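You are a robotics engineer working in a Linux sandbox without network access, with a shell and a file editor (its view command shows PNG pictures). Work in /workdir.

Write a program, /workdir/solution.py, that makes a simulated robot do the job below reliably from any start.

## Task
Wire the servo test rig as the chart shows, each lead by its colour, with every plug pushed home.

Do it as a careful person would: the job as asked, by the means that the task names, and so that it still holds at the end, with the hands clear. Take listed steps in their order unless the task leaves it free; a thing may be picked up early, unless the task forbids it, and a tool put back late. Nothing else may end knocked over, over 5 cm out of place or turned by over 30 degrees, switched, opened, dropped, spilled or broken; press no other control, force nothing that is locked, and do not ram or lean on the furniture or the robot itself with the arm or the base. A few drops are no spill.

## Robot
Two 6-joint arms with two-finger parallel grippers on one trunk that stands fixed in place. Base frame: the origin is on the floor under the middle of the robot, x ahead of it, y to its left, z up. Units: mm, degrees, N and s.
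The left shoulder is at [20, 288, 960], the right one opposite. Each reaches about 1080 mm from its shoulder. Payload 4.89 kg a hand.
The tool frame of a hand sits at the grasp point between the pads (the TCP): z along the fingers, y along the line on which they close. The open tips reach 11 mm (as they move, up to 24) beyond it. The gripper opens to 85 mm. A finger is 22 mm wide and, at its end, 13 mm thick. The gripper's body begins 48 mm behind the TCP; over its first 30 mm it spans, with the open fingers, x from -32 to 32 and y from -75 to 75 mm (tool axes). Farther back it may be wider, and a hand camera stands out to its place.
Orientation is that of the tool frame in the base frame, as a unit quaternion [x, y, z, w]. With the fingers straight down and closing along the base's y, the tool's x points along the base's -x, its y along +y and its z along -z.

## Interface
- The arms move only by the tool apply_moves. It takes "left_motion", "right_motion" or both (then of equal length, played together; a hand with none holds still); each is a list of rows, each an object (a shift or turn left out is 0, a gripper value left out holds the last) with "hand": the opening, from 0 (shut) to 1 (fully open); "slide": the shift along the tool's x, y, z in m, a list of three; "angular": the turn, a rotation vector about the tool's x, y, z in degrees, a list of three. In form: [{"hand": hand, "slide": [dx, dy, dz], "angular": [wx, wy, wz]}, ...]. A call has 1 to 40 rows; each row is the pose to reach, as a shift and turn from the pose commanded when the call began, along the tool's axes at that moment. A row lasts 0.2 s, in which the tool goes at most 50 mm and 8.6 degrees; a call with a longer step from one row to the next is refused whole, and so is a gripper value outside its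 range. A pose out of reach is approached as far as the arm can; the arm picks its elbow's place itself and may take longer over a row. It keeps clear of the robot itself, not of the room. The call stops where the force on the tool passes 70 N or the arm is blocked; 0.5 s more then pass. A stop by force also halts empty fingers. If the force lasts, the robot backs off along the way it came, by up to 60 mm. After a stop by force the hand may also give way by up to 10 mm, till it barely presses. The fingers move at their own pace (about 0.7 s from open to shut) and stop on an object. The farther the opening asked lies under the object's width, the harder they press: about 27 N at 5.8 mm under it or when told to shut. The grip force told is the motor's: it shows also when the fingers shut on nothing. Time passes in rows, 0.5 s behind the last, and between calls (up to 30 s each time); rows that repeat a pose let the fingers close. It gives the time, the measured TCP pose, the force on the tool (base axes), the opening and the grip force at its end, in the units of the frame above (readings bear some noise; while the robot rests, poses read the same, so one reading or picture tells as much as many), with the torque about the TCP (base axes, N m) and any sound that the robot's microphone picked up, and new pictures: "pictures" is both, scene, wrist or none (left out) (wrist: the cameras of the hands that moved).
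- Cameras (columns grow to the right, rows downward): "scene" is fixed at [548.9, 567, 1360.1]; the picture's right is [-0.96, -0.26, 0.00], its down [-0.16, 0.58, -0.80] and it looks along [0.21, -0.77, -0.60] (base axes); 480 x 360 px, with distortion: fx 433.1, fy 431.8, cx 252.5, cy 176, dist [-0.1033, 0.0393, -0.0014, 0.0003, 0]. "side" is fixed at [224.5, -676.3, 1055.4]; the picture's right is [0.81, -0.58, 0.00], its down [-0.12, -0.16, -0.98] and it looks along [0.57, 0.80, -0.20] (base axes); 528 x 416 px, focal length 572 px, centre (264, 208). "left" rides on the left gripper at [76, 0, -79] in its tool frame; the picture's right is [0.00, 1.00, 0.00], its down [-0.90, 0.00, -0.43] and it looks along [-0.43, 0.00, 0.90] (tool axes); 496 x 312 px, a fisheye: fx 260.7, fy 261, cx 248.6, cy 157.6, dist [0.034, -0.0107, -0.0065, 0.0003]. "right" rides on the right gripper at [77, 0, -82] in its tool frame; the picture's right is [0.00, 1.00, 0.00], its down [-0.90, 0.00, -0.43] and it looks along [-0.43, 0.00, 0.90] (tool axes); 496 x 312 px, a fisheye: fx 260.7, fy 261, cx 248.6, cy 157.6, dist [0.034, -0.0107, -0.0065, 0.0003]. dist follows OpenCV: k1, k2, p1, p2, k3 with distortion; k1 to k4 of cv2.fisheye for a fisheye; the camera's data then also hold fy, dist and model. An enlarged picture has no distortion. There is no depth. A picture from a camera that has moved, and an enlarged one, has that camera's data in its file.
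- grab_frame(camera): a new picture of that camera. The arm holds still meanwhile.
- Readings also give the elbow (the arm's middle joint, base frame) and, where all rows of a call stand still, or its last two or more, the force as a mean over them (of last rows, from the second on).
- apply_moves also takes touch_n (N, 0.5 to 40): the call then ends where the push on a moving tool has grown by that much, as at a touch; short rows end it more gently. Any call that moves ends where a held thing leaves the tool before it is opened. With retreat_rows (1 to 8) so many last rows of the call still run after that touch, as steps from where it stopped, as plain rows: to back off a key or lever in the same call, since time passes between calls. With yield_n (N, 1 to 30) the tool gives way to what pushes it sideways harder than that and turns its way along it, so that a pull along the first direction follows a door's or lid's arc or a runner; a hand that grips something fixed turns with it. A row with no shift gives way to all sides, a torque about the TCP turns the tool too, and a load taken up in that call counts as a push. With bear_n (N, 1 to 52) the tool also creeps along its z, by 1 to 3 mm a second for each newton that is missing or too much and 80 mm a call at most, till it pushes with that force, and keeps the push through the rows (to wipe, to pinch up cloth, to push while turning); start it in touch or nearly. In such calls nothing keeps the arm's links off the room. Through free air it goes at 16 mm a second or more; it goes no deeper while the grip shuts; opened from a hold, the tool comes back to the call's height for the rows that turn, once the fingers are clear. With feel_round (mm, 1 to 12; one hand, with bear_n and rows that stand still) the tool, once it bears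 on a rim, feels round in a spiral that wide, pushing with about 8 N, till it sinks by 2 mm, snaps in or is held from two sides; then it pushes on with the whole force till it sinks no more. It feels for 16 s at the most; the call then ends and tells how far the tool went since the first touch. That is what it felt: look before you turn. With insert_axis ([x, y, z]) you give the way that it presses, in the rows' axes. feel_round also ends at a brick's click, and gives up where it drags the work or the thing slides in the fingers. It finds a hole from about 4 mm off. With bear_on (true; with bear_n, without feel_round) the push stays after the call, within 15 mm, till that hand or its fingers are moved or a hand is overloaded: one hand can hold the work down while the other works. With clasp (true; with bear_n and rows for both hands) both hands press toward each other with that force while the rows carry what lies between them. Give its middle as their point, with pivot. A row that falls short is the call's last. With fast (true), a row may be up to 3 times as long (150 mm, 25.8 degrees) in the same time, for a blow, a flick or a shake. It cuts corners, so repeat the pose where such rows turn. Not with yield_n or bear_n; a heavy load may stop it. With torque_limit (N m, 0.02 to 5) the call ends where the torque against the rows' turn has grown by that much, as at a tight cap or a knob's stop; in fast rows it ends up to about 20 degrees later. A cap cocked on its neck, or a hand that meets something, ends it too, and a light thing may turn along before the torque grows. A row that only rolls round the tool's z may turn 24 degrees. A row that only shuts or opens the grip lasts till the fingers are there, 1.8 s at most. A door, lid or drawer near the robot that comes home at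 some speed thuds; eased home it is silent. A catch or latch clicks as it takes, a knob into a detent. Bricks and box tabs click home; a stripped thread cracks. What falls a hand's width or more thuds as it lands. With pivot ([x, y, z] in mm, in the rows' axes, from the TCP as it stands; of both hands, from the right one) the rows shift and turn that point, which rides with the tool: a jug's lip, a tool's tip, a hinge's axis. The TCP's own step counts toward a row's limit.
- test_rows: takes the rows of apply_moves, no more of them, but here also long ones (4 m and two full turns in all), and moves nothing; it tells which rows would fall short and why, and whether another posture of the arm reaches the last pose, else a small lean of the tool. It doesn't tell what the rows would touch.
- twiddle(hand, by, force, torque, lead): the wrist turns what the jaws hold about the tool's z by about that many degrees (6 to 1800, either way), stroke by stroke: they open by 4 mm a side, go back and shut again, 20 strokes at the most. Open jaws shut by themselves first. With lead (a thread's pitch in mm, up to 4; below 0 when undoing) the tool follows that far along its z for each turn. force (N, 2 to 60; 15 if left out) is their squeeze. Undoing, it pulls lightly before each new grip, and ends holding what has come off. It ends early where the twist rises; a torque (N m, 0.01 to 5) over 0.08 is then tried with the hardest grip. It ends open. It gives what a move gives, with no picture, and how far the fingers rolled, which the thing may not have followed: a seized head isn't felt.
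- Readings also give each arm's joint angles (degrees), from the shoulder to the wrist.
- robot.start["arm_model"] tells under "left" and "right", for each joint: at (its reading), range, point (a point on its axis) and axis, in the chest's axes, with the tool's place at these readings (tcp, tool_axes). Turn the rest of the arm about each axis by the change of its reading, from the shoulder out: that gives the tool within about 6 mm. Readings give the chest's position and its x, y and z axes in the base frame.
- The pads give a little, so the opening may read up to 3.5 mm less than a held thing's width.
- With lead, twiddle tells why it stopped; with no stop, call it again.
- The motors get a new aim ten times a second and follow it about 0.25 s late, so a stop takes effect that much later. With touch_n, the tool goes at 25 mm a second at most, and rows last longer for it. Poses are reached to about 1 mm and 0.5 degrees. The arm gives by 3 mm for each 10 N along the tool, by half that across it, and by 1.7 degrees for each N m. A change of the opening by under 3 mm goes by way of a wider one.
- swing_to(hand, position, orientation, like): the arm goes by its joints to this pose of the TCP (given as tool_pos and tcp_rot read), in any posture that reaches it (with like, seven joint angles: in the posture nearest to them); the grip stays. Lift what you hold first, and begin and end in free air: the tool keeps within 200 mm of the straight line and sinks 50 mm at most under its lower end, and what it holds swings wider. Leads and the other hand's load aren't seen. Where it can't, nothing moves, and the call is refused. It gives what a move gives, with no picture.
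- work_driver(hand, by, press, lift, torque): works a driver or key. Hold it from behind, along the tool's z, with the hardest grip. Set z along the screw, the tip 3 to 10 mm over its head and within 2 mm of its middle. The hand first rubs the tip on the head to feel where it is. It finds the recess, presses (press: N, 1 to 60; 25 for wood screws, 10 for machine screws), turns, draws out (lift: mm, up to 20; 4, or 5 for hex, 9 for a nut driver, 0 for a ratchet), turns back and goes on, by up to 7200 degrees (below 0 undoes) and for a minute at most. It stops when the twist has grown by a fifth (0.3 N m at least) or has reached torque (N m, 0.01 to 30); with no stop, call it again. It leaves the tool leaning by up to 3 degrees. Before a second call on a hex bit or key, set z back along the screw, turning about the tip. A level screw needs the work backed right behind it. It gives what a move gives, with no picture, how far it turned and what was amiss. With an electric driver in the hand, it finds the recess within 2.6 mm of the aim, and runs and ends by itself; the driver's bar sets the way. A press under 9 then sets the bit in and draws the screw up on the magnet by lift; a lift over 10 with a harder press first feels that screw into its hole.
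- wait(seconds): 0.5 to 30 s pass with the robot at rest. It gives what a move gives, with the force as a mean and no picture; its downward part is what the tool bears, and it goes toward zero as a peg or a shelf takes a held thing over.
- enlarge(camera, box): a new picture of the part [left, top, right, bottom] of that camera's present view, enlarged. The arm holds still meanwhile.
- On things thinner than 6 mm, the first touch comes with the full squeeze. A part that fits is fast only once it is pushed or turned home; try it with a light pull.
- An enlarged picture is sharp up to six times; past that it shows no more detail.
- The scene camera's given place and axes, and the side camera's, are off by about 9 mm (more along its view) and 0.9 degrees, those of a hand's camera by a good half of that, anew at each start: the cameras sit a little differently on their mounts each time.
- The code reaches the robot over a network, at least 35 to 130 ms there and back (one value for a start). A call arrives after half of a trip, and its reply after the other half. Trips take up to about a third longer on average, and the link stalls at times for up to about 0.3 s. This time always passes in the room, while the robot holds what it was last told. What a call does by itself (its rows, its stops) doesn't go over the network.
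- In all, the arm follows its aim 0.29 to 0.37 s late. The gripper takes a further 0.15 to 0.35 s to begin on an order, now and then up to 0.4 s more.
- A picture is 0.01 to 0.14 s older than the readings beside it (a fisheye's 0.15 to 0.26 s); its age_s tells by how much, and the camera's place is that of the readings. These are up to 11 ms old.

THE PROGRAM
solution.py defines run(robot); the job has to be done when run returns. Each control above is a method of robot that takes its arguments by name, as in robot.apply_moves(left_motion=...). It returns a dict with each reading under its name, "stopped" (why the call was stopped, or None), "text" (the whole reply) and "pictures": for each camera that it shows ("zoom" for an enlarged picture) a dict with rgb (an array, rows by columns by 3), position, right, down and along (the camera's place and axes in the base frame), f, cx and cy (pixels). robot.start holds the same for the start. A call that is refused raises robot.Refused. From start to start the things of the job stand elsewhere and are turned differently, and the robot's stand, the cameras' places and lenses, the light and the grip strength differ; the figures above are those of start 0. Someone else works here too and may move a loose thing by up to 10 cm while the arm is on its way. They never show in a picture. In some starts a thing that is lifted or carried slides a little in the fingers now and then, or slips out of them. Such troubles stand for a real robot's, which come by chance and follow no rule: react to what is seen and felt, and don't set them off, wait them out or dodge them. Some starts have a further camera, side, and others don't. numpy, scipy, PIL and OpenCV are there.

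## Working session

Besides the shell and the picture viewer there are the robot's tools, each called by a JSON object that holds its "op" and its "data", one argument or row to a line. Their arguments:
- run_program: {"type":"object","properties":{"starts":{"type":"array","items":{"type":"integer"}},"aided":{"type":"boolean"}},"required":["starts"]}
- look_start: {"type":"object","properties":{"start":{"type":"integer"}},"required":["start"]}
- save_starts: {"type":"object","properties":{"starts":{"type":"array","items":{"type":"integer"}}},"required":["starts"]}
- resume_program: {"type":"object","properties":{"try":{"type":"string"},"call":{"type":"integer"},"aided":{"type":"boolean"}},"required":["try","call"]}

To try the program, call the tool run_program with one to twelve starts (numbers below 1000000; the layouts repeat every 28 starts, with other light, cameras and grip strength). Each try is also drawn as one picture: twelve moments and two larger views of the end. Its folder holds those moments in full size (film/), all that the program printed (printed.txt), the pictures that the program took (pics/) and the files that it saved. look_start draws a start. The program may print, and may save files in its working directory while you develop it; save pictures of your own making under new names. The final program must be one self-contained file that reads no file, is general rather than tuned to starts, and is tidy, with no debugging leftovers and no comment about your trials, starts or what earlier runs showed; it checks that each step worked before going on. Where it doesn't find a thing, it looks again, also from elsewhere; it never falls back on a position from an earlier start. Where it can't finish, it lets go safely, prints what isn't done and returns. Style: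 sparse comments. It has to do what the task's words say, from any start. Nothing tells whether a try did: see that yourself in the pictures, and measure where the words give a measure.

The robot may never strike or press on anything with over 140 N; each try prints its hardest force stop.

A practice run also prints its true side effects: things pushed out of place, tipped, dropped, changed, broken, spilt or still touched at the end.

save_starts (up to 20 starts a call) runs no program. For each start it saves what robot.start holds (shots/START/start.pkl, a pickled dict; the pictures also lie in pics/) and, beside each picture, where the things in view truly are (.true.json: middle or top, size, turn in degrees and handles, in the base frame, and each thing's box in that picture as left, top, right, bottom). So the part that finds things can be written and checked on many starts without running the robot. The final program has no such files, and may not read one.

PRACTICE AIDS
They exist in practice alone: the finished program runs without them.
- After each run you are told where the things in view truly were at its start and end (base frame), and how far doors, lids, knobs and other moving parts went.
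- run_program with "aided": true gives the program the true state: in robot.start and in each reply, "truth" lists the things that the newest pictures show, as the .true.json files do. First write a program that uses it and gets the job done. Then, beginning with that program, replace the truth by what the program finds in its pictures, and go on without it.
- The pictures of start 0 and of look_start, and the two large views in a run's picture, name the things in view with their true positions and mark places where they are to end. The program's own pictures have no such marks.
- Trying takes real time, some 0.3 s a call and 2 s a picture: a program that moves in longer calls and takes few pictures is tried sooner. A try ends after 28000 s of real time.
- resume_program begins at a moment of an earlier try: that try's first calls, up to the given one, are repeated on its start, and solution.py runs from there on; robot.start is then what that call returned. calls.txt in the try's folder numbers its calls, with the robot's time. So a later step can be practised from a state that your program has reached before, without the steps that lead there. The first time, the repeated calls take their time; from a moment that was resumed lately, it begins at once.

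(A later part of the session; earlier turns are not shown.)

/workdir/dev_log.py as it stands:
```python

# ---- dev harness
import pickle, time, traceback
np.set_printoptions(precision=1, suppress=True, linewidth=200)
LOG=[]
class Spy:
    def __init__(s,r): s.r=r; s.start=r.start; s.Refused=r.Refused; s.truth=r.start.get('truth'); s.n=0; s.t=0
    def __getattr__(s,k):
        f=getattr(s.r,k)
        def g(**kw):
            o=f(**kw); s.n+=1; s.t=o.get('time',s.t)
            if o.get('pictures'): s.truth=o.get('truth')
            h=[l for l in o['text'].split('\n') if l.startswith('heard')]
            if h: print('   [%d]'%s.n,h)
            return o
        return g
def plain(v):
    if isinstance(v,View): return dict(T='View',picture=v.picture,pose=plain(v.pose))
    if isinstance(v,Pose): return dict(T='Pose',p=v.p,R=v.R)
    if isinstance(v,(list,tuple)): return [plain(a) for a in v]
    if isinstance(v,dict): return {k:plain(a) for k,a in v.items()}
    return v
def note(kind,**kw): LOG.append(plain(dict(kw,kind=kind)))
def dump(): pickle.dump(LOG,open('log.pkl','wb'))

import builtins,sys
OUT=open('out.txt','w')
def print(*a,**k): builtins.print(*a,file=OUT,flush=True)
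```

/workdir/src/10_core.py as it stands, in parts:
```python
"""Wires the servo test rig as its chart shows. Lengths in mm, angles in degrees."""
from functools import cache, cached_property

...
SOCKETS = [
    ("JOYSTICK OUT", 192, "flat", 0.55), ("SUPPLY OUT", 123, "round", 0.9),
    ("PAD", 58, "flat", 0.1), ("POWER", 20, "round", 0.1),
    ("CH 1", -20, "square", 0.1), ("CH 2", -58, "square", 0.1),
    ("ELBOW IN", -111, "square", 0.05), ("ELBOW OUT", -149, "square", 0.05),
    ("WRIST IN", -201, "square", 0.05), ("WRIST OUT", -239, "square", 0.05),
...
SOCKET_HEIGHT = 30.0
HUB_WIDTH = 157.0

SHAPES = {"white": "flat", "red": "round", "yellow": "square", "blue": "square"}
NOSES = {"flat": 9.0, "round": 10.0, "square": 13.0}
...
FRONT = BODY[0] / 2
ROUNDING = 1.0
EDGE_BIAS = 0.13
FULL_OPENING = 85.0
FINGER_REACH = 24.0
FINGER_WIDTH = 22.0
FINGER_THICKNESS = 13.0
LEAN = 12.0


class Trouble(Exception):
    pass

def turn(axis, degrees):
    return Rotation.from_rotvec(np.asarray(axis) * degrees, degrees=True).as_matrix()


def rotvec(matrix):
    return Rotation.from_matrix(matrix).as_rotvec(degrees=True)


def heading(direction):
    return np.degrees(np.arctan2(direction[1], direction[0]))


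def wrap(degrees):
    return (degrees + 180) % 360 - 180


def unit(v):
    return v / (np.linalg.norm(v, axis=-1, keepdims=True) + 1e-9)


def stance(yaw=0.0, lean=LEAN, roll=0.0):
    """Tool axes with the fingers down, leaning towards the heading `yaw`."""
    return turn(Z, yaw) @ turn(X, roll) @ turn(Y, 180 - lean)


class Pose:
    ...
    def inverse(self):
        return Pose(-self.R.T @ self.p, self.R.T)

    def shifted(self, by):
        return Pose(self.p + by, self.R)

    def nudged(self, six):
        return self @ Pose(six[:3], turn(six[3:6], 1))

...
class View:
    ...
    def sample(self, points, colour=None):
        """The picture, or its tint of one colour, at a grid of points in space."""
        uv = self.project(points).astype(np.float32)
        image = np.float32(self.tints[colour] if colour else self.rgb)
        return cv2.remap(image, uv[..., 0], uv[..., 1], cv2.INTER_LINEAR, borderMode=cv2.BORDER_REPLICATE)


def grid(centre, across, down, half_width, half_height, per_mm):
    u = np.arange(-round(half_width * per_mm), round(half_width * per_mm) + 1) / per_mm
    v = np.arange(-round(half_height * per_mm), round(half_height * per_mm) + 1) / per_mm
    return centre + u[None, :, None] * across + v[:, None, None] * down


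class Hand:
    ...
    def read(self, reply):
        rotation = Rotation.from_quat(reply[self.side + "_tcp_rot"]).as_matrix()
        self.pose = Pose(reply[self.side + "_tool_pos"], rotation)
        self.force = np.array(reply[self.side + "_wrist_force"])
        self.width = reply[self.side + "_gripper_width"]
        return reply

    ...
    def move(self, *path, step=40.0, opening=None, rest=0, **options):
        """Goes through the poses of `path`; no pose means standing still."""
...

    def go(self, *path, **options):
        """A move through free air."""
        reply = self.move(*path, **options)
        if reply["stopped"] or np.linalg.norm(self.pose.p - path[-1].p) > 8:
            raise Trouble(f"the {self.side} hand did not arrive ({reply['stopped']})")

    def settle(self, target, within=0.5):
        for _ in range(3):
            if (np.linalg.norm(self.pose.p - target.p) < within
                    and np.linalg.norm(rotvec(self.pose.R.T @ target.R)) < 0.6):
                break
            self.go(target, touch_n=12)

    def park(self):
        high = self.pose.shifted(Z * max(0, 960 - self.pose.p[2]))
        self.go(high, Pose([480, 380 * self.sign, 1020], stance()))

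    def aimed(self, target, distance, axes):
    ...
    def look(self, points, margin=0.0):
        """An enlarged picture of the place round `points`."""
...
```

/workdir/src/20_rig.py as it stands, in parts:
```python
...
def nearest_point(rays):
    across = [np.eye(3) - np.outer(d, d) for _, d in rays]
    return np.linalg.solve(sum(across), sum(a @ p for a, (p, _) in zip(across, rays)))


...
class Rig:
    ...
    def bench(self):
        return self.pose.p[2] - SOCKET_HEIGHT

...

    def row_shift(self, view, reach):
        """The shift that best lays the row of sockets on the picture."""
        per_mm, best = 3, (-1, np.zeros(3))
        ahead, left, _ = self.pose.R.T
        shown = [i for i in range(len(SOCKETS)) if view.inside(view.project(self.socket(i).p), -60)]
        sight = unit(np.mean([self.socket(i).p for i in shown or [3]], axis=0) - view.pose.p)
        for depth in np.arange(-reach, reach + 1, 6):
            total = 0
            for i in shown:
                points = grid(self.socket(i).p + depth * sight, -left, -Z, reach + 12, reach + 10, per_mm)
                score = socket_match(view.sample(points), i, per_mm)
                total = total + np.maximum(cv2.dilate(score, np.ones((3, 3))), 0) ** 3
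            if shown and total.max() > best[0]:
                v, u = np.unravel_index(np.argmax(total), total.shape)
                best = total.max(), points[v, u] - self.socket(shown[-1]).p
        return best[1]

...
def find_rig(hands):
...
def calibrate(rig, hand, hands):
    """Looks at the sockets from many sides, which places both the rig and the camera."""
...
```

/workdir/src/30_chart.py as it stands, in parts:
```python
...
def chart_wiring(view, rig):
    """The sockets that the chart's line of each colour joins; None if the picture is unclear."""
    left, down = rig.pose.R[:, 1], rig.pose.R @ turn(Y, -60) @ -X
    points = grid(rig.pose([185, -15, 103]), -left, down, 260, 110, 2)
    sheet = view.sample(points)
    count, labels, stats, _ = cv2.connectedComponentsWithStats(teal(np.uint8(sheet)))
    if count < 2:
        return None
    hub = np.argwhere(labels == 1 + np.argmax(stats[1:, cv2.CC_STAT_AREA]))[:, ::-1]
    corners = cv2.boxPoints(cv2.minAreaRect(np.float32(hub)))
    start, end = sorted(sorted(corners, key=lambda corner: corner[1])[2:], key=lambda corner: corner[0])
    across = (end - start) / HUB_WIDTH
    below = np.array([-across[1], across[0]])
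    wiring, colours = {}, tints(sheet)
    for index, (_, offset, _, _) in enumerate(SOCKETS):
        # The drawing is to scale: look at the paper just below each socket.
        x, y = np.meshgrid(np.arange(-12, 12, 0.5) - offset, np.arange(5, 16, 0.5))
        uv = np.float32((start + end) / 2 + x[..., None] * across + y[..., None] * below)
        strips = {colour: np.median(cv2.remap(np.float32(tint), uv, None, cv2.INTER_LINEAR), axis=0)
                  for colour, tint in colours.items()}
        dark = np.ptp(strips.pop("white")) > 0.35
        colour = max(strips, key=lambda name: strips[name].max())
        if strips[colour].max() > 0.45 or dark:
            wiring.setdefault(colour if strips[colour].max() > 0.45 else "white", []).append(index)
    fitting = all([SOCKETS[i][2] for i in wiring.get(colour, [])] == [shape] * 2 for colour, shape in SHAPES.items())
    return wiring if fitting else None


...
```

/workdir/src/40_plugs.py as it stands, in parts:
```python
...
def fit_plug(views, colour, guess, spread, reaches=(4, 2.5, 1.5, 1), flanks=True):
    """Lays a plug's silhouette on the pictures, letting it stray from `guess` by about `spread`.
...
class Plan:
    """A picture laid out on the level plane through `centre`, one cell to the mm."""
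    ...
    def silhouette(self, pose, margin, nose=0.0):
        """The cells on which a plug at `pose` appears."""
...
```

```bash
cd /workdir && sed -i 's/strips.pop("white")) > 0.35/strips.pop("white")) > 0.6/' src/30_chart.py && python3 - <<'E'
s=open('/workdir/src/10_core.py').read()
a=s.index("    def go(self"); b=s.index("    def settle(")
s=s[:a]+'''    def go(self, *path, **options):
        """A move through free air."""
        reply = self.move(*path, **options)
        if not reply["stopped"] and np.linalg.norm(self.pose.p - path[-1].p) > 4:
            reply = self.move(path[-1], **options)
        if reply["stopped"] or np.linalg.norm(self.pose.p - path[-1].p) > 6:
            raise Trouble(f"the {self.side} hand did not arrive ({reply['stopped']})")

    def reaches(self, *path):
        rows = [self.rows([pose], 4000)[-1] for pose in path]
        return not any("fall short" in key for key in self.robot.test_rows(**{self.side + "_motion": rows}))

    def rise(self, height):
        """The pose straight above the present one, at `height` or higher."""
        return self.pose.shifted(Z * max(0, height - self.pose.p[2]))

'''+s[b:]
s=s.replace('''        high = self.pose.shifted(Z * max(0, 960 - self.pose.p[2]))
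        self.go(high, Pose([480, 380 * self.sign, 1020], stance()))
''','''        home = Pose([480, 380 * self.sign, 1020], stance())
        if np.linalg.norm(self.pose.p - home.p) > 20:
            self.go(self.rise(920), home)
''')
open('/workdir/src/10_core.py','w').write(s)
E
cat > src/50_tangle.py <<'E'


# ---------------------------------------------------------------- room round a loose plug

def patch(pose, back, ahead, aside):
    """Points on a rectangle in the frame of `pose`."""
    middle = np.array([(back + ahead) / 2, 0, 0])
    return pose(grid(middle, Y, X, aside, (ahead - back) / 2, 0.5).reshape(-1, 3))


def level(pose):
    return Pose(pose.p, turn(Z, pose.yaw))


class Plug:
    """A loose plug and what lies round it on `plan`."""

    def __init__(self, colour, pose, plan, score):
        self.colour, self.pose, self.plan, self.score = colour, pose, plan, score
        self.nose = NOSES[SHAPES[colour]]
        self.socket = None

    def weigh_room(self, plugs):
        plan, pose = self.plan, level(self.pose)
        own = plan.silhouette(self.pose, 2.5, self.nose)
        self.bodies = np.zeros_like(own)
        for other in plugs:
            if np.linalg.norm((other.pose.p - pose.p)[:2]) > 9:
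                self.bodies |= plan.silhouette(other.pose, 0, other.nose) & ~own
        self.clutter = self.bodies.copy()
        for colour, mask in plan.cables.items():
            self.clutter |= mask & ~own if colour in (self.colour, "white") else mask
        if self.colour != "white":
            self.clutter |= plan.silhouette(self.pose, -1.5) & (plan.shares[self.colour] < 0.3) & (
                np.linalg.norm(plan.points - pose.p, axis=-1) < 12)
        self.hemmed = (plan.at(self.clutter, patch(pose, -16, 10, 11)).sum() > 2
                       or plan.at(self.bodies, patch(pose, -16, 9, 26)).any())
        self.crowded = plan.at(self.clutter, patch(pose, -20, 12, 30)).sum() > 2
        self.nose_caught = plan.at(self.clutter, patch(pose, 10, FRONT + self.nose + 3, 11)).sum() > 2

    def cable(self):
        """Poses along the cable from the plug on, 4 mm apart, x towards the plug."""
        plan, share = self.plan, self.plan.shares[self.colour] * self.plan.cables[self.colour]
        poses, unseen = [level(self.pose).nudged([-22, 0, 0, 0, 0, 0])], 0
        while len(poses) < 32 and unseen < 6:
            def likeness(bend):
                ahead = poses[-1].nudged([0, 0, 0, 0, 0, bend])(grid(-9 * X, Y, X, 1, 7, 1))
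                return plan.at(share, ahead).mean() - abs(bend) / 300
            step = poses[-1].nudged([0, 0, 0, 0, 0, max(range(-20, 21, 2), key=likeness) * 0.6])
            weights = plan.at(share, step(grid(-4 * X, Y, X, 4, 1, 1))).sum(axis=0)
            aside = weights @ np.arange(-4, 5) / (weights.sum() + 1)
            unseen = 0 if weights.sum() > 4 else unseen + 1
            poses.append(step.nudged([-4, aside, 0, 0, 0, 0]))
        return poses[:len(poses) - unseen]


def towed(plug, start, end):
    """The poses that a plug goes through as its cable is drawn from `start` to `end`."""
    length, poses = np.linalg.norm((plug.p - start)[:2]), [plug]
    for point in np.linspace(start, end, 7)[1:]:
        tow = unit((poses[-1].p - point) * (1, 1, 0))
        poses.append(Pose(point + length * tow, turn(Z, heading(tow))))
    return poses


def plan_tow(plug, rig):
    """Where to pinch a plug's cable and where to draw it, so that the plug comes to lie free."""
    plan, cable, options = plug.plan, plug.cable(), []
    line = np.array([pose.p for pose in cable])
    clutter = plug.clutter & (np.linalg.norm(plan.points[..., None, :2] - line[:, :2], axis=-1).min(axis=-1) > 5)
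    clutter |= np.any([mask for name, mask in plan.cables.items() if name not in (plug.colour, "white")], axis=0)
    for count, pinch in list(enumerate(cable))[1:-2:2]:
        if plan.at(clutter, patch(pinch, -14, 14, 22)).sum() > 1 or not rig.clear_of(patch(pinch, -12, 12, 22)):
            continue
        for bearing in range(-100, 101, 20):
            way = turn(Z, pinch.yaw + bearing) @ -X
            for distance in (20, 35, 50, 70, 90):
                end = pinch.p + distance * way
                path = towed(level(plug.pose), pinch.p, end)
                fingers = patch(Pose(end, path[-1].R), -12, 12, 22)
                if not (rig.clear_of(fingers) and rig.on_bench(end, 5) and rig.on_bench(path[-1].p, 30)):
                    continue
                swept = np.concatenate([patch(pose, -12, 12, 8) for pose in path[1:]])
                cost = (0.6 * plan.at(clutter, patch(path[-1], -22, 26, 16)).sum()
                        + 0.1 * plan.at(clutter, patch(path[-1], -22, 14, 32)).sum()
                        + 0.3 * plan.at(clutter, fingers).sum() + 0.04 * plan.at(clutter, swept).sum()
                        + 0.5 * plan.at(plug.bodies, swept).sum() + 30 * (not rig.easy(path[-1], 10))
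                        + distance / 20 + count / 4 + abs(bearing) / 40 + abs(path[-1].yaw) / 20)
                options.append((cost, pinch, Pose(end, path[-1].R)))
    return min(options, key=lambda option: option[0])[1:] if options else None
E
python3 - <<'E'
s=open('/workdir/src/20_rig.py').read()
s=s.replace('''    def row_shift(self''','''    def clear_of(self, points):
        """Whether points lie in front of the rig's board."""
        return self.pose.inverse()(points)[..., 0].max() < -BOARD_LIP - 2

    def on_bench(self, point, margin):
        x, y, _ = self.pose.inverse()(point)
        return x > -BENCH_DEPTH + margin and BENCH_RIGHT + margin < y < BENCH_LEFT - margin

    def easy(self, plug, margin=0):
        """Whether a plug lies so that the hand can take it and turn it to a socket."""
        yaw, x = abs(wrap(plug.yaw - self.pose.yaw)), self.pose.inverse()(plug.p)[0]
        return yaw < (100 if x < -65 else 55) - margin and self.clear_of(patch(plug, -15, 8 + margin, 26))

    def row_shift(self''')
open('/workdir/src/20_rig.py','w').write(s)
s=open('/workdir/src/10_core.py').read()
s=s.replace("HUB_WIDTH = 157.0","HUB_WIDTH = 158.0\nBOARD_LIP = 5.0\nBENCH_DEPTH, BENCH_LEFT, BENCH_RIGHT = 267.0, 245.0, -325.0")
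open('/workdir/src/10_core.py','w').write(s)
E
cat > src/60_job.py <<'E'


# ---------------------------------------------------------------- the job

def shift(x=0.0, y=0.0, z=0.0):
    return Pose([x, y, z], np.eye(3))


def tips_at(point, axes):
    return Pose(point - FINGER_REACH * axes[:, 2], axes)


class Job:
    def __init__(self, robot):
        self.robot = robot
        self.hands = self.left, self.right = Hand(robot, "left"), Hand(robot, "right")
        self.rig, self.colours, self.home = None, {}, set()
        self.setbacks = Counter()
        self.phantoms = []

    def take(self, hand):
        """Gives the bench to one hand."""
        for other in self.hands:
            if other is not hand:
                other.park()
        return hand

    def hand_for(self, socket):
        return self.left if SOCKETS[socket][1] > 0 else self.right

    def fly(self, hand, pose, opening):
        """To a pose above the leads, by way of a safe height."""
        height = self.rig.bench + 125
        above = pose.shifted(Z * max(0, height - pose.p[2]))
        self.take(hand).go(hand.rise(height), above, pose, opening=opening, rest=2)

    def prepare(self):
        self.rig = find_rig(self.hands)
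        calibrate(self.rig, self.take(self.right), self.hands)
        calibrate(self.rig, self.take(self.left), self.hands)
        wiring = read_chart(self.rig, self.left)
        self.colours = {socket: colour for colour, sockets in wiring.items() for socket in sockets}

    # ------------------------------------------------------------ finding plugs

    def spot(self, plan, colour, most):
        plugs = []
        for likeness, pose in plan.plugs(colour, most):
            pose, fit = fit_plug([plan.view], colour, pose, np.array([4, 4, 1, 4, 4, 10.0]))
            if likeness * fit > 0.33 and self.rig.pose.inverse()(pose.p)[0] < -13:
                plugs.append(Plug(colour, pose, plan, likeness * fit))
        return plugs

    def survey(self, shifted):
        """The loose plugs on the bench; each hand looks at its half, from `shifted` off its usual place."""
        rig, found = self.rig, []
        wanted = {colour for socket, colour in self.colours.items() if socket not in self.home}
        for hand in sorted(self.hands, key=lambda hand: -hand.pose.p[0]):
            low, high = (-75, BENCH_LEFT) if hand is self.left else (BENCH_RIGHT, 20)
            middle = rig.pose([-BENCH_DEPTH / 2, (low + high) / 2, 6 - SOCKET_HEIGHT])
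            self.fly(hand, Pose(middle + (-15, 15 * hand.sign, 210) + shifted, stance(0, 0)), FULL_OPENING)
            size = np.array([BENCH_DEPTH / 2 - 3, (high - low) / 2])
            view = hand.look([middle + (a * size[0], b * size[1], 0) for a in (-1, 1) for b in (-1, 1)])
            plan = Plan(view, middle, *size)
            found += [plug for colour in wanted for plug in self.spot(plan, colour, 3)]
        plugs = []
        for plug in sorted(found, key=lambda plug: -plug.score):
            same = [other.pose.p for other in plugs if other.colour == plug.colour]
            taken = same + [place for colour, place in self.phantoms if colour == plug.colour]
            if len(same) < 2 and all(np.linalg.norm(place - plug.pose.p) > 13 for place in taken):
                plugs.append(plug)
        for plug in plugs:
            plug.weigh_room(plugs)
        return plugs

    def assign(self, plugs):
        """Gives the plugs their sockets, left to left, and drops those that are one too many."""
        for colour in SHAPES:
            free = sorted(s for s in self.colours if self.colours[s] == colour and s not in self.home)
            ends = [plug for plug in plugs if plug.colour == colour][:len(free)]
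            if len(ends) == 2:
                ahead = ends[0].pose.R[:, 0] + ends[1].pose.R[:, 0] + 0.5 * X
                ends.sort(key=lambda plug: np.cross(plug.pose.p, ahead)[2])
            elif ends:
                free.sort(key=lambda socket: np.linalg.norm(self.rig.socket(socket).p - ends[0].pose.p))
            for plug, socket in zip(ends, free):
                plug.socket = socket
        return [plug for plug in plugs if plug.socket is not None]

    def loop(self, colour):
        """Roughly where a lead will lie once both its plugs are in."""
        high, low = (SOCKETS[s][1] for s in sorted(self.colours) if self.colours[s] == colour)
        radius = (high - low) / 2
        depth = 35 + (CABLE_LENGTH - np.pi * radius) / 2
        points = [(-x, y, 0) for x in np.arange(20, depth, 5) for y in (low, high)]
        points += [(-depth - radius * np.sin(t), low + radius * (1 + np.cos(t)), 0) for t in np.linspace(0, np.pi, 30)]
        return self.rig.pose(points)

    def choose(self, plugs):
        """The plug that is easiest to take and whose lead will bury the fewest others."""
        def stuck(plug):
            return plug.hemmed or not self.rig.easy(plug.pose)

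        def cost(plug):
            mates = [other for other in plugs if other.colour == plug.colour and other is not plug]
            total = 6 * stuck(plug) + 1.5 * self.setbacks[plug.socket] + 10 * max(0, 0.55 - plug.score)
            if any(self.colours[socket] == plug.colour for socket in self.home):
                return total - 3
            loop = self.loop(plug.colour)
            for other in plugs:
                if other.colour != plug.colour:
                    gap = np.linalg.norm((loop - other.pose.p)[:, :2], axis=1).min()
                    total += 1.5 * np.clip((40 - gap) / 25, 0, 1)
            for mate in mates:
                side = np.sign(SOCKETS[plug.socket][1] - SOCKETS[mate.socket][1])
                apart = side * (self.rig.socket(plug.socket).p[1] - mate.pose.p[1])
                total += 2 * stuck(mate) - 0.01 * min(apart, 120)
            return total + 3 * (not mates)

        return min(plugs, key=cost)

    def overhead(self, hand, place):
        for back, lean in ((0, 0), (20, 5), (45, 12), (75, 20)):
            pose = Pose(place + (-back, 0, 150), stance(0, lean))
            if hand.reaches(pose):
                return pose
        return None

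    def examine(self, hand, plug, plugs):
        """The same plug, seen from near by and above."""
        pose = self.overhead(hand, plug.pose.p)
        if pose is None:
            raise Trouble(f"a {plug.colour} plug lies out of reach")
        self.fly(hand, pose, FULL_OPENING)
        middle = np.append((plug.pose.p - 25 * X - 25 * plug.pose.R[:, 0])[:2], self.rig.bench + 6)
        view = hand.look([middle + (a, b, 0) for a in (-85, 85) for b in (-95, 95)])
        plan = Plan(view, middle, 110, 120)
        near = [other for other in self.spot(plan, plug.colour, 2)
                if np.linalg.norm(other.pose.p - plug.pose.p) < 14]
        if not near:
            self.phantoms.append((plug.colour, plug.pose.p))
            raise Trouble(f"no {plug.colour} plug is where one was seen")
        near[0].socket = plug.socket
        near[0].weigh_room([other for other in plugs if other is not plug])
        return near[0]

    # ------------------------------------------------------------ handling plugs

    def tow(self, hand, plug):
        """Draws a plug out into the open by its cable; False if there is no way to."""
        planned = plan_tow(plug, self.rig)
        if planned is None:
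            return False
        pinch, end = planned
        yaw = wrap(2 * pinch.yaw) / 2 if abs(pinch.yaw) > 105 else pinch.yaw
        down = tips_at(np.append(pinch.p[:2], self.rig.bench + 0.3), stance(yaw, 0))
        last = np.clip(yaw + wrap(end.yaw - pinch.yaw), -105, 105)
        drawn = tips_at(np.append(end.p[:2], self.rig.bench + 5.5), stance(last, 0))
        if not hand.reaches(down, drawn):
            hand = self.right if hand is self.left else self.left
        self.fly(hand, down.shifted(45 * Z), 15)
        hand.settle(down.shifted(18 * Z), 0.8)
        hand.move(down, step=2, touch_n=4, rest=1)
        if hand.pose.p[2] > down.p[2] + 3:
            raise Trouble(f"something lies on the {plug.colour} cable")
        hand.move(opening=0, rest=2)
        if hand.width < 0.8:
            raise Trouble(f"the {plug.colour} cable was missed")
        hand.move(hand.pose.shifted(5 * Z), step=3)
        hand.move(drawn, step=3, touch_n=3, rest=1)
        hand.move(hand.pose.shifted(-3 * Z), step=2, touch_n=3)
        self.let_go(hand, 14)
        return True

    def let_go(self, hand, opening):
        hand.move(opening=opening, rest=2)
        hand.move(hand.pose.shifted(65 * Z), step=12, rest=1)

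    def grip_pose(self, pose, clearance):
        """The tool pose that holds a plug by its flanks, the tips that far above the bench."""
        pitch = np.degrees(np.arcsin(pose.R[2, 0]))
        axes = stance(pose.yaw, LEAN + pitch)
        tips = pose([-3.5, 0, -1.7])
        tips[2] = max(tips[2], self.rig.bench + clearance + abs(axes[2, 0]) * FINGER_WIDTH / 2)
        return tips_at(tips, axes)

    def pick(self, hand, plug):
        """Takes a plug; returns its pose in the tool frame."""
        clearance, opening = (4.8, 22) if plug.crowded else (1.8, 26)
        self.fly(hand, self.grip_pose(plug.pose, clearance).shifted(70 * Z), opening)
        view = hand.look(plug.pose.p, 36)
        near = self.spot(Plan(view, plug.pose.p, 45, 45), plug.colour, 2)
        near = [other for other in near if np.linalg.norm(other.pose.p - plug.pose.p) < 10]
        if not near:
            raise Trouble(f"the {plug.colour} plug has moved")
        eyes = [plug.plan.view.pose.p, view.pose.p]
        crossing = nearest_point([(eye, unit(seen.pose.p - eye)) for eye, seen in zip(eyes, (plug, near[0]))])
        pose, fit = fit_plug([plug.plan.view, view], plug.colour, Pose(crossing, level(near[0].pose).R),
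                             np.array([3, 3, 3, 8, 8, 5.0]), (2.5, 1.5, 1))
        if fit < 0.6:
            raise Trouble(f"the {plug.colour} plug is not clearly seen")
        if pose.p[2] < self.rig.bench + 7.8 and pose.R[2, 2] > np.cos(np.radians(5)):
            pose = Pose(np.append(pose.p[:2], self.rig.bench + 6), level(pose).R)
            pose, _ = fit_plug([view], plug.colour, pose, np.array([3, 3, 0.01, 0.01, 0.01, 3]), (2, 1))
            pose = level(pose)
        grip = self.grip_pose(pose, clearance)
        hand.go(grip.shifted(18 * Z), step=15)
        hand.settle(grip.shifted(18 * Z))
        hand.move(grip, step=3, touch_n=5, rest=1)
        if hand.pose.p[2] > grip.p[2] + 2:
            raise Trouble(f"the fingers met something beside the {plug.colour} plug")
        hand.move(opening=0, rest=2)
        if not 15.0 < hand.width < 16.55:
            raise Trouble(f"the {plug.colour} plug is not held by its flanks")
        return Pose(hand.pose.inverse()(pose.p) * (1, 0, 1), stance().T)

    def slip(self, hand, colour, held):
        """By how many mm the plug is seen to be off its place in the fingers."""
        pose = hand.pose @ held
        view = hand.look(pose.p, 26)
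        fits = [fit_plug([view], colour, pose @ shift(x), np.array([2, 1, 0.01, 0.5, 4, 0.5]), (2, 1.2, 0.8), False)
                for x in (0, -3.5, 3.5, -7, 7)]
        seen, fit = max(fits, key=lambda fit: fit[1] - 0.02 * np.linalg.norm(fit[0].p - pose.p))
        change = pose.inverse() @ seen
        tint = {name: view.sample(pose(grid(np.array([4, 0, 6.0]), Y, X, 8, 16, 2)), name) for name in SHAPES}
        foreign = sum((tint[name] > 0.65).mean() for name in SHAPES if name not in (colour, "white"))
        return change, fit, foreign

    def carry(self, hand, plug, held):
        """Brings the held plug before its socket."""
        start, socket = hand.pose, self.rig.socket(plug.socket)
        back = start.shifted(2 * Z - (20 if plug.nose_caught else 4) * (start @ held).R[:, 0])
        lifted = back.shifted(Z * (socket.p[2] + 16 - (back @ held).p[2]))
        before = socket @ shift(-FRONT - plug.nose - 14) @ held.inverse()
        over = before.shifted(16 * Z - 8 * socket.R[:, 0])
        try:
            hand.go(back, lifted, step=8)
            hand.go(over, before, step=8, touch_n=4, rest=1)
            change, fit, foreign = self.slip(hand, plug.colour, held)
            if hand.width < 14 or fit < 0.5 or foreign > 0.04 or abs(change.p[0]) > 2.2 or abs(rotvec(change.R)[1]) > 9:
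                raise Trouble(f"the {plug.colour} plug does not sit right in the fingers")
        except Trouble:
            if hand.width > 8:
                hand.move(hand.pose.shifted(Z * max(0, lifted.p[2] - hand.pose.p[2])), lifted, step=10)
                hand.move(back, step=4, touch_n=3)
            raise

    def push_home(self, hand, held, socket, nose):
        """Pushes the held plug in until it snaps; feels for the hole if it has to."""
        def at(gap):
            return self.rig.socket(socket) @ shift(-FRONT - gap) @ held.inverse()

        def gap():
            return (at(0).p - hand.pose.p) @ self.rig.pose.R[:, 0]

        reply = hand.move(at(-3.5), step=1.5, touch_n=22, rest=1)
        if "snap" in reply["text"] or gap() < 1.5:
            return True
        hand.move(at(nose + 2), step=3)
        axis = list(hand.pose.R.T @ self.rig.pose.R[:, 0])
        reply = hand.move(bear_n=20, feel_round=4, insert_axis=axis, rest=2)
        return "snap" in reply["text"] or gap() < 1.5

    def plug_in(self, hand, plug):
        held = self.pick(hand, plug)
        self.carry(hand, plug, held)
        socket = self.rig.socket(plug.socket)
        hand.settle(socket @ shift(-FRONT - plug.nose - 3) @ held.inverse(), 0.4)
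        if not self.push_home(hand, held, plug.socket, plug.nose):
            away = socket @ shift(-70, 0, 4) @ held.inverse()
            hand.move(away, step=6)
            hand.move(away.shifted(-26 * Z), step=3, touch_n=3)
            raise Trouble(f"the {plug.colour} plug did not go into {SOCKETS[plug.socket][0]}")
        self.let_go(hand, 24)
        if not self.check(plug.socket, hand):
            raise Trouble(f"the {plug.colour} plug did not stay in {SOCKETS[plug.socket][0]}")

    # ------------------------------------------------------------ plugs in their sockets

    def gap(self, hand, socket):
        """How far the plug in a socket stands off the face; None if none is seen there."""
        colour, seated = self.colours[socket], self.rig.socket(socket) @ shift(-FRONT)
        above = self.grip_pose(seated, 0).shifted(65 * Z)
        if np.linalg.norm(hand.pose.p - above.p) > 8:
            self.fly(hand, above, 24)
        view = hand.look(seated.p, 34)
        fits = [fit_plug([view], colour, seated @ shift(-x), np.array([2, 1, 0.05, 1, 1, 1.5]), (2, 1.2, 0.8))
                for x in (0, 3, 6, 9)]
        pose, fit = max(fits, key=lambda fit: fit[1])
        return -seated.inverse()(pose.p)[0] if fit > 0.55 else None

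    def check(self, socket, hand=None):
        """Looks whether a socket's plug is home, and pushes it again if it stands out."""
        hand = hand or self.hand_for(socket)
        self.home.discard(socket)
        gap = self.gap(hand, socket)
        for _ in range(2):
            if gap is None or gap < 1.3:
                break
            pose = self.rig.socket(socket) @ shift(-FRONT - gap)
            grip = self.grip_pose(pose, 0)
            hand.go(grip.shifted(22 * Z), step=12, opening=24)
            hand.settle(grip.shifted(22 * Z))
            hand.go(grip, step=3, touch_n=5, rest=1)
            hand.move(opening=0, rest=2)
            hand.move(hand.pose.shifted((gap + 3.5) * pose.R[:, 0]), step=1, touch_n=18, rest=1)
            self.let_go(hand, 24)
            gap = self.gap(hand, socket)
        if gap is not None and gap < 2:
            self.home.add(socket)
        return socket in self.home

    # ------------------------------------------------------------ all together

    def advance(self, plugs):
        """Seats the best of the loose plugs, or frees it first."""
        plug = self.choose(plugs)
        socket, hand = plug.socket, self.hand_for(plug.socket)
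        seated = self.grip_pose(self.rig.socket(socket) @ shift(-FRONT), 0)
        able = [hand for hand in sorted(self.hands, key=lambda other: other is not hand)
                if hand.reaches(self.grip_pose(plug.pose, 2), self.grip_pose(plug.pose, 72), seated)]
        hand = able[0] if able else min(self.hands, key=lambda hand: abs(plug.pose.p[1] - 300 * hand.sign))
        setbacks = self.setbacks[socket]
        self.setbacks[socket] += 1
        try:
            plug = self.examine(hand, plug, plugs)
            possible = able and self.rig.easy(plug.pose)
            if (not possible or plug.hemmed and setbacks % 4 < 3 or setbacks % 4 == 2) and self.tow(hand, plug):
                return
            if possible:
                self.plug_in(hand, plug)
        except Trouble as trouble:
            print(f"Trying again: {trouble}.")
            self.release()

    def release(self):
        for hand in self.hands:
            if hand.pose.p[2] < self.rig.bench + 100:
                self.let_go(hand, max(hand.width + 7, 14))

    def work(self):
        fruitless = 0
        for _ in range(MOST_ROUNDS):
            if len(self.home) == len(self.colours):
                if all([self.check(socket) for socket in sorted(self.home)]):
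                    return
            plugs = self.survey(SURVEY_SHIFTS[fruitless])
            for colour in SHAPES:
                home = [socket for socket in self.home if self.colours[socket] == colour]
                if len(home) + sum(plug.colour == colour and plug.score > 0.55 for plug in plugs) > 2:
                    for socket in home:
                        self.check(socket)
            plugs = self.assign(plugs)
            if plugs:
                fruitless = 0
                self.advance(plugs)
                continue
            fruitless += 1
            self.phantoms.clear()
            if fruitless == len(SURVEY_SHIFTS):
                return
            for socket in set(self.colours) - self.home:
                self.check(socket)
E
python3 - <<'E'
s=open('/workdir/src/10_core.py').read()
s=s.replace("from functools","from collections import Counter\nfrom functools")
s=s.replace("LEAN = 12.0\n","LEAN = 12.0\n\nMOST_ROUNDS = 45\nSURVEY_SHIFTS = [(0, 0, 0), (-45, 0, 30), (0, 50, -10), (0, -50, -10)]\n")
s=s.replace("ROUNDING = 1.0","CABLE_LENGTH = 270.0\nROUNDING = 1.0")
open('/workdir/src/10_core.py','w').write(s)
E
cat > src/70_run.py <<'E'


def run(robot):
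    job = Job(robot)
    try:
        job.prepare()
        job.work()
    except (Trouble, robot.Refused) as trouble:
        print(f"Stopped: {trouble}.")
    job.release()
    for hand in job.hands:
        hand.park()
    for socket, colour in job.colours.items():
        if socket not in job.home:
            print(f"Not done: the {colour} lead is not in {SOCKETS[socket][0]}.")
E
cat > dev_hooks.py <<'E'

# ---- dev hooks (log only; the truth never reaches the program)
def true_plugs(truth):
    out=[]
    for t in truth or []:
        if t['name'].endswith('rig plug'):
            c=t['name'].split()[0]
            R=turn(Z,t['yaw']+90)@turn(Y,t['tilt']-90)
            out.append(dict(colour=c,pose=Pose(np.array(t['centre'])+R[:,0]*((12-NOSES[SHAPES[c]])/2-0.85),R),t=t))
    return out
def terr(robot,c,P):
    ts=[q for q in true_plugs(robot.truth) if q['colour']==c]
    if not ts: return ''
    q=min(ts,key=lambda q:np.linalg.norm(q['pose'].p-P.p)); d=P.inverse()@q['pose']
    return 'true%s yaw%+.0f tilt%d'%(d.p,wrap(q['pose'].yaw-P.yaw),q['t']['tilt'])
CTX=['']
def hook(cls,name,after=None,before=None):
    f=getattr(cls,name)
    def g(s,*a,**k):
        CTX.append(name)
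        if before: before(s,*a,**k)
        try: r=f(s,*a,**k)
        finally: CTX.pop()
        if after: after(s,r,*a,**k)
        return r
    setattr(cls,name,g)
def T(r): return '[%d t=%.0f]'%(r.n,r.t)
def a_look(h,v,*a,**k): note(CTX[-1],view=v,truth=h.robot.truth,tool=h.pose,side=h.side,n=h.robot.n,width=h.width,rig=JOB[0].rig.pose if JOB[0].rig else None)
JOB=[None]
_look=Hand.look
def look2(h,*a,**k):
    v=_look(h,*a,**k); a_look(h,v); return v
Hand.look=look2
def pd(p): return '%s(%d,%d|%d s%.2f%s%s%s)'%(p.colour[0],*(p.pose.p-JOB[0].rig.pose.p)[:2],p.pose.yaw,p.score,' HEM' if p.hemmed else '',' cr' if p.crowded else '',' nose' if p.nose_caught else '')
def a_move(h,r,*path,**k):
    if r['stopped'] or k.get('touch_n',0)>=15 or k.get('opening')==0 or 'feel_round' in k:
        print('     %s %s %s F%s w%.1f %s %s'%(CTX[-1],T(h.robot),h.pose.p-JOB[0].rig.pose.p if JOB[0].rig else '',h.force,h.width,str(r['stopped'])[:70] if r['stopped'] else '','FEEL' if 'feel_round' in k else ''))
_move=Hand.move
def move2(h,*path,**k):
    r=_move(h,*path,**k); a_move(h,r,*path,**k); return r
Hand.move=move2
hook(Job,'prepare',before=lambda s:JOB.__setitem__(0,s),after=lambda s,r:print('RIG',s.rig.pose.p,round(s.rig.pose.yaw,2),s.left.mount_error,s.right.mount_error,s.colours,T(s.robot)))
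hook(Job,'survey',after=lambda s,r,*a:print('survey',T(s.robot),' '.join(pd(p) for p in r)))
def a_exam(s,r,h,*a):
    print('  examine',T(s.robot),h.side,pd(r),'->',SOCKETS[r.socket][0],terr(s.robot,r.colour,r.pose)); LOG[-1].update(plain(dict(colour=r.colour,pose=r.pose,clutter=r.clutter,origin=r.plan.points[0,0])))
hook(Job,'examine',after=a_exam)
hook(Job,'tow',after=lambda s,r,*a:print('   tow',r))
_pt=plan_tow
def plan_tow(plug,rig):
    r=_pt(plug,rig)
    if r: print('   plan_tow pinch',r[0].p-rig.pose.p,round(r[0].yaw),'end',r[1].p-rig.pose.p,round(r[1].yaw))
    LOG[-1].update(plain(dict(tow=r,cable=plug.cable()))); return r
def a_pick(s,r,h,p): print('   pick held',r.p,terr(s.robot,p.colour,h.pose@r))
hook(Job,'pick',after=a_pick)
def a_slip(s,r,h,c,held): print('   slip',r[0].p,rotvec(r[0].R),'fit %.2f foreign %.3f'%r[1:],terr(s.robot,c,h.pose@held)); LOG[-1].update(plain(dict(colour=c,held=held)))
hook(Job,'slip',after=a_slip)
def a_gap(s,r,h,k): print('   gap',SOCKETS[k][0],r if r is None else round(r,2),terr(s.robot,s.colours[k],s.rig.socket(k)@shift(-FRONT))); LOG[-1].update(dict(colour=s.colours[k],socket=k))
hook(Job,'gap',after=a_gap)
for n in ('carry','push_home','check','let_go'): hook(Job,n)
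_rc=read_chart
def read_chart(*a):
    CTX.append('chart'); r=_rc(*a); CTX.pop(); return r
_run=run
def run(robot):
    robot=Spy(robot)
    try: _run(robot)
    except Exception: traceback.print_exc(file=OUT);OUT.flush();builtins.print('EXC')
    print('END',T(robot),sorted(JOB[0].home)); builtins.print('home',len(JOB[0].home),'setbacks',sum(JOB[0].setbacks.values())-8,'t',round(robot.t))
    dump()
E
cat > mk.sh <<'E'
cd /workdir; cat src/*.py dev_log.py dev_hooks.py > solution.py; python3 -c "import ast;ast.parse(open('solution.py').read())"; python3 -m pyflakes solution.py 2>/dev/null | head
E
sh mk.sh
```

```text
(no output)
```

{"op": "run_program", "data": {
  "starts": [24,7],
  "aided": true
}}

```text
start 24: the program ran to its end; ended at 585 s after 324 calls; force stops 0; side effects: none; picture: runs/013_start24/film.png
truly, at the start (base frame, mm): white rig lead middle [679.0, 164.0, 745.0]; white rig plug middle [766.0, 206.0, 748.0], turned -85.0 degrees; white rig plug middle [773.0, 139.0, 748.0], turned -85.0 degrees; red rig lead middle [684.0, 73.0, 745.0]; red rig plug middle [778.0, 97.0, 748.0], turned -96.0 degrees; red rig plug middle [771.0, 29.0, 748.0], turned -96.0 degrees; yellow rig lead middle [712.0, -92.0, 745.0]; yellow rig plug middle [778.0, -17.0, 748.0], turned -62.0 degrees; yellow rig plug middle [810.0, -77.0, 748.0], turned -62.0 degrees; blue rig lead middle [619.0, -114.0, 744.0]; blue rig plug middle [714.0, -84.0, 748.0], turned -93.0 degrees; blue rig plug middle [711.0, -152.0, 748.0], turned -92.0 degrees; clear fan cover middle [743.0, -390.0, 753.0], turned 0.0 degrees; white cover spacer middle [898.0, -325.0, 758.0], turned 180.0 degrees; white cover spacer middle [898.0, -375.0, 758.0], turned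 180.0 degrees; white cover spacer middle [898.0, -425.0, 758.0], turned 180.0 degrees
truly, at the end (base frame, mm): white rig lead middle [764.0, 145.0, 757.0]; white rig plug middle [851.0, 212.0, 772.0], turned -90.0 degrees; white rig plug middle [851.0, 77.0, 772.0], turned -90.0 degrees; red rig lead middle [766.0, 101.0, 760.0]; red rig plug middle [851.0, 143.0, 772.0], turned -90.0 degrees; red rig plug middle [851.0, 40.0, 772.0], turned -90.0 degrees; yellow rig lead middle [761.0, -67.0, 758.0]; yellow rig plug middle [853.0, -38.0, 772.0], turned -90.0 degrees; yellow rig plug middle [852.0, -91.0, 772.0], turned -90.0 degrees; blue rig lead middle [761.0, -159.0, 758.0]; blue rig plug middle [852.0, -129.0, 772.0], turned -90.0 degrees; blue rig plug middle [852.0, -181.0, 772.0], turned -90.0 degrees; clear fan cover middle [743.0, -390.0, 753.0], turned 0.0 degrees
home 8 setbacks 2 t 585

start 7: the program ran to its end; ended at 560 s after 331 calls; force stops 0; side effects: none; picture: runs/013_start7/film.png
truly, at the start (base frame, mm): white rig lead middle [630.0, 160.0, 745.0]; white rig plug middle [723.0, 190.0, 748.0], turned -93.0 degrees; white rig plug middle [719.0, 122.0, 748.0], turned -93.0 degrees; red rig lead middle [735.0, 155.0, 749.0]; red rig plug middle [826.0, 184.0, 748.0], turned -93.0 degrees; red rig plug middle [822.0, 116.0, 748.0], turned -93.0 degrees; yellow rig lead middle [737.0, 53.0, 745.0]; yellow rig plug middle [833.0, 31.0, 748.0], turned -123.0 degrees; yellow rig plug middle [796.0, -26.0, 748.0], turned -123.0 degrees; blue rig lead middle [718.0, -155.0, 745.0]; blue rig plug middle [814.0, -132.0, 748.0], turned -97.0 degrees; blue rig plug middle [806.0, -200.0, 748.0], turned -97.0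 degrees; clear fan cover middle [743.0, -340.0, 753.0], turned 0.0 degrees
truly, at the end (base frame, mm): white rig lead middle [765.0, 202.0, 759.0]; white rig plug middle [851.0, 262.0, 772.0], turned -90.0 degrees; white rig plug middle [851.0, 127.0, 772.0], turned -90.0 degrees; red rig lead middle [763.0, 141.0, 757.0]; red rig plug middle [851.0, 193.0, 772.0], turned -90.0 degrees; red rig plug middle [851.0, 90.0, 772.0], turned -90.0 degrees; yellow rig lead middle [761.0, -15.0, 758.0]; yellow rig plug middle [853.0, 12.0, 772.0], turned -90.0 degrees; yellow rig plug middle [852.0, -41.0, 772.0], turned -90.0 degrees; blue rig lead middle [761.0, -104.0, 758.0]; blue rig plug middle [852.0, -79.0, 772.0], turned -90.0 degrees; blue rig plug middle [852.0, -131.0, 772.0], turned -90.0 degrees; clear fan cover middle [743.0, -340.0, 753.0], turned 0.0 degrees
home 8 setbacks 2 t 560
```

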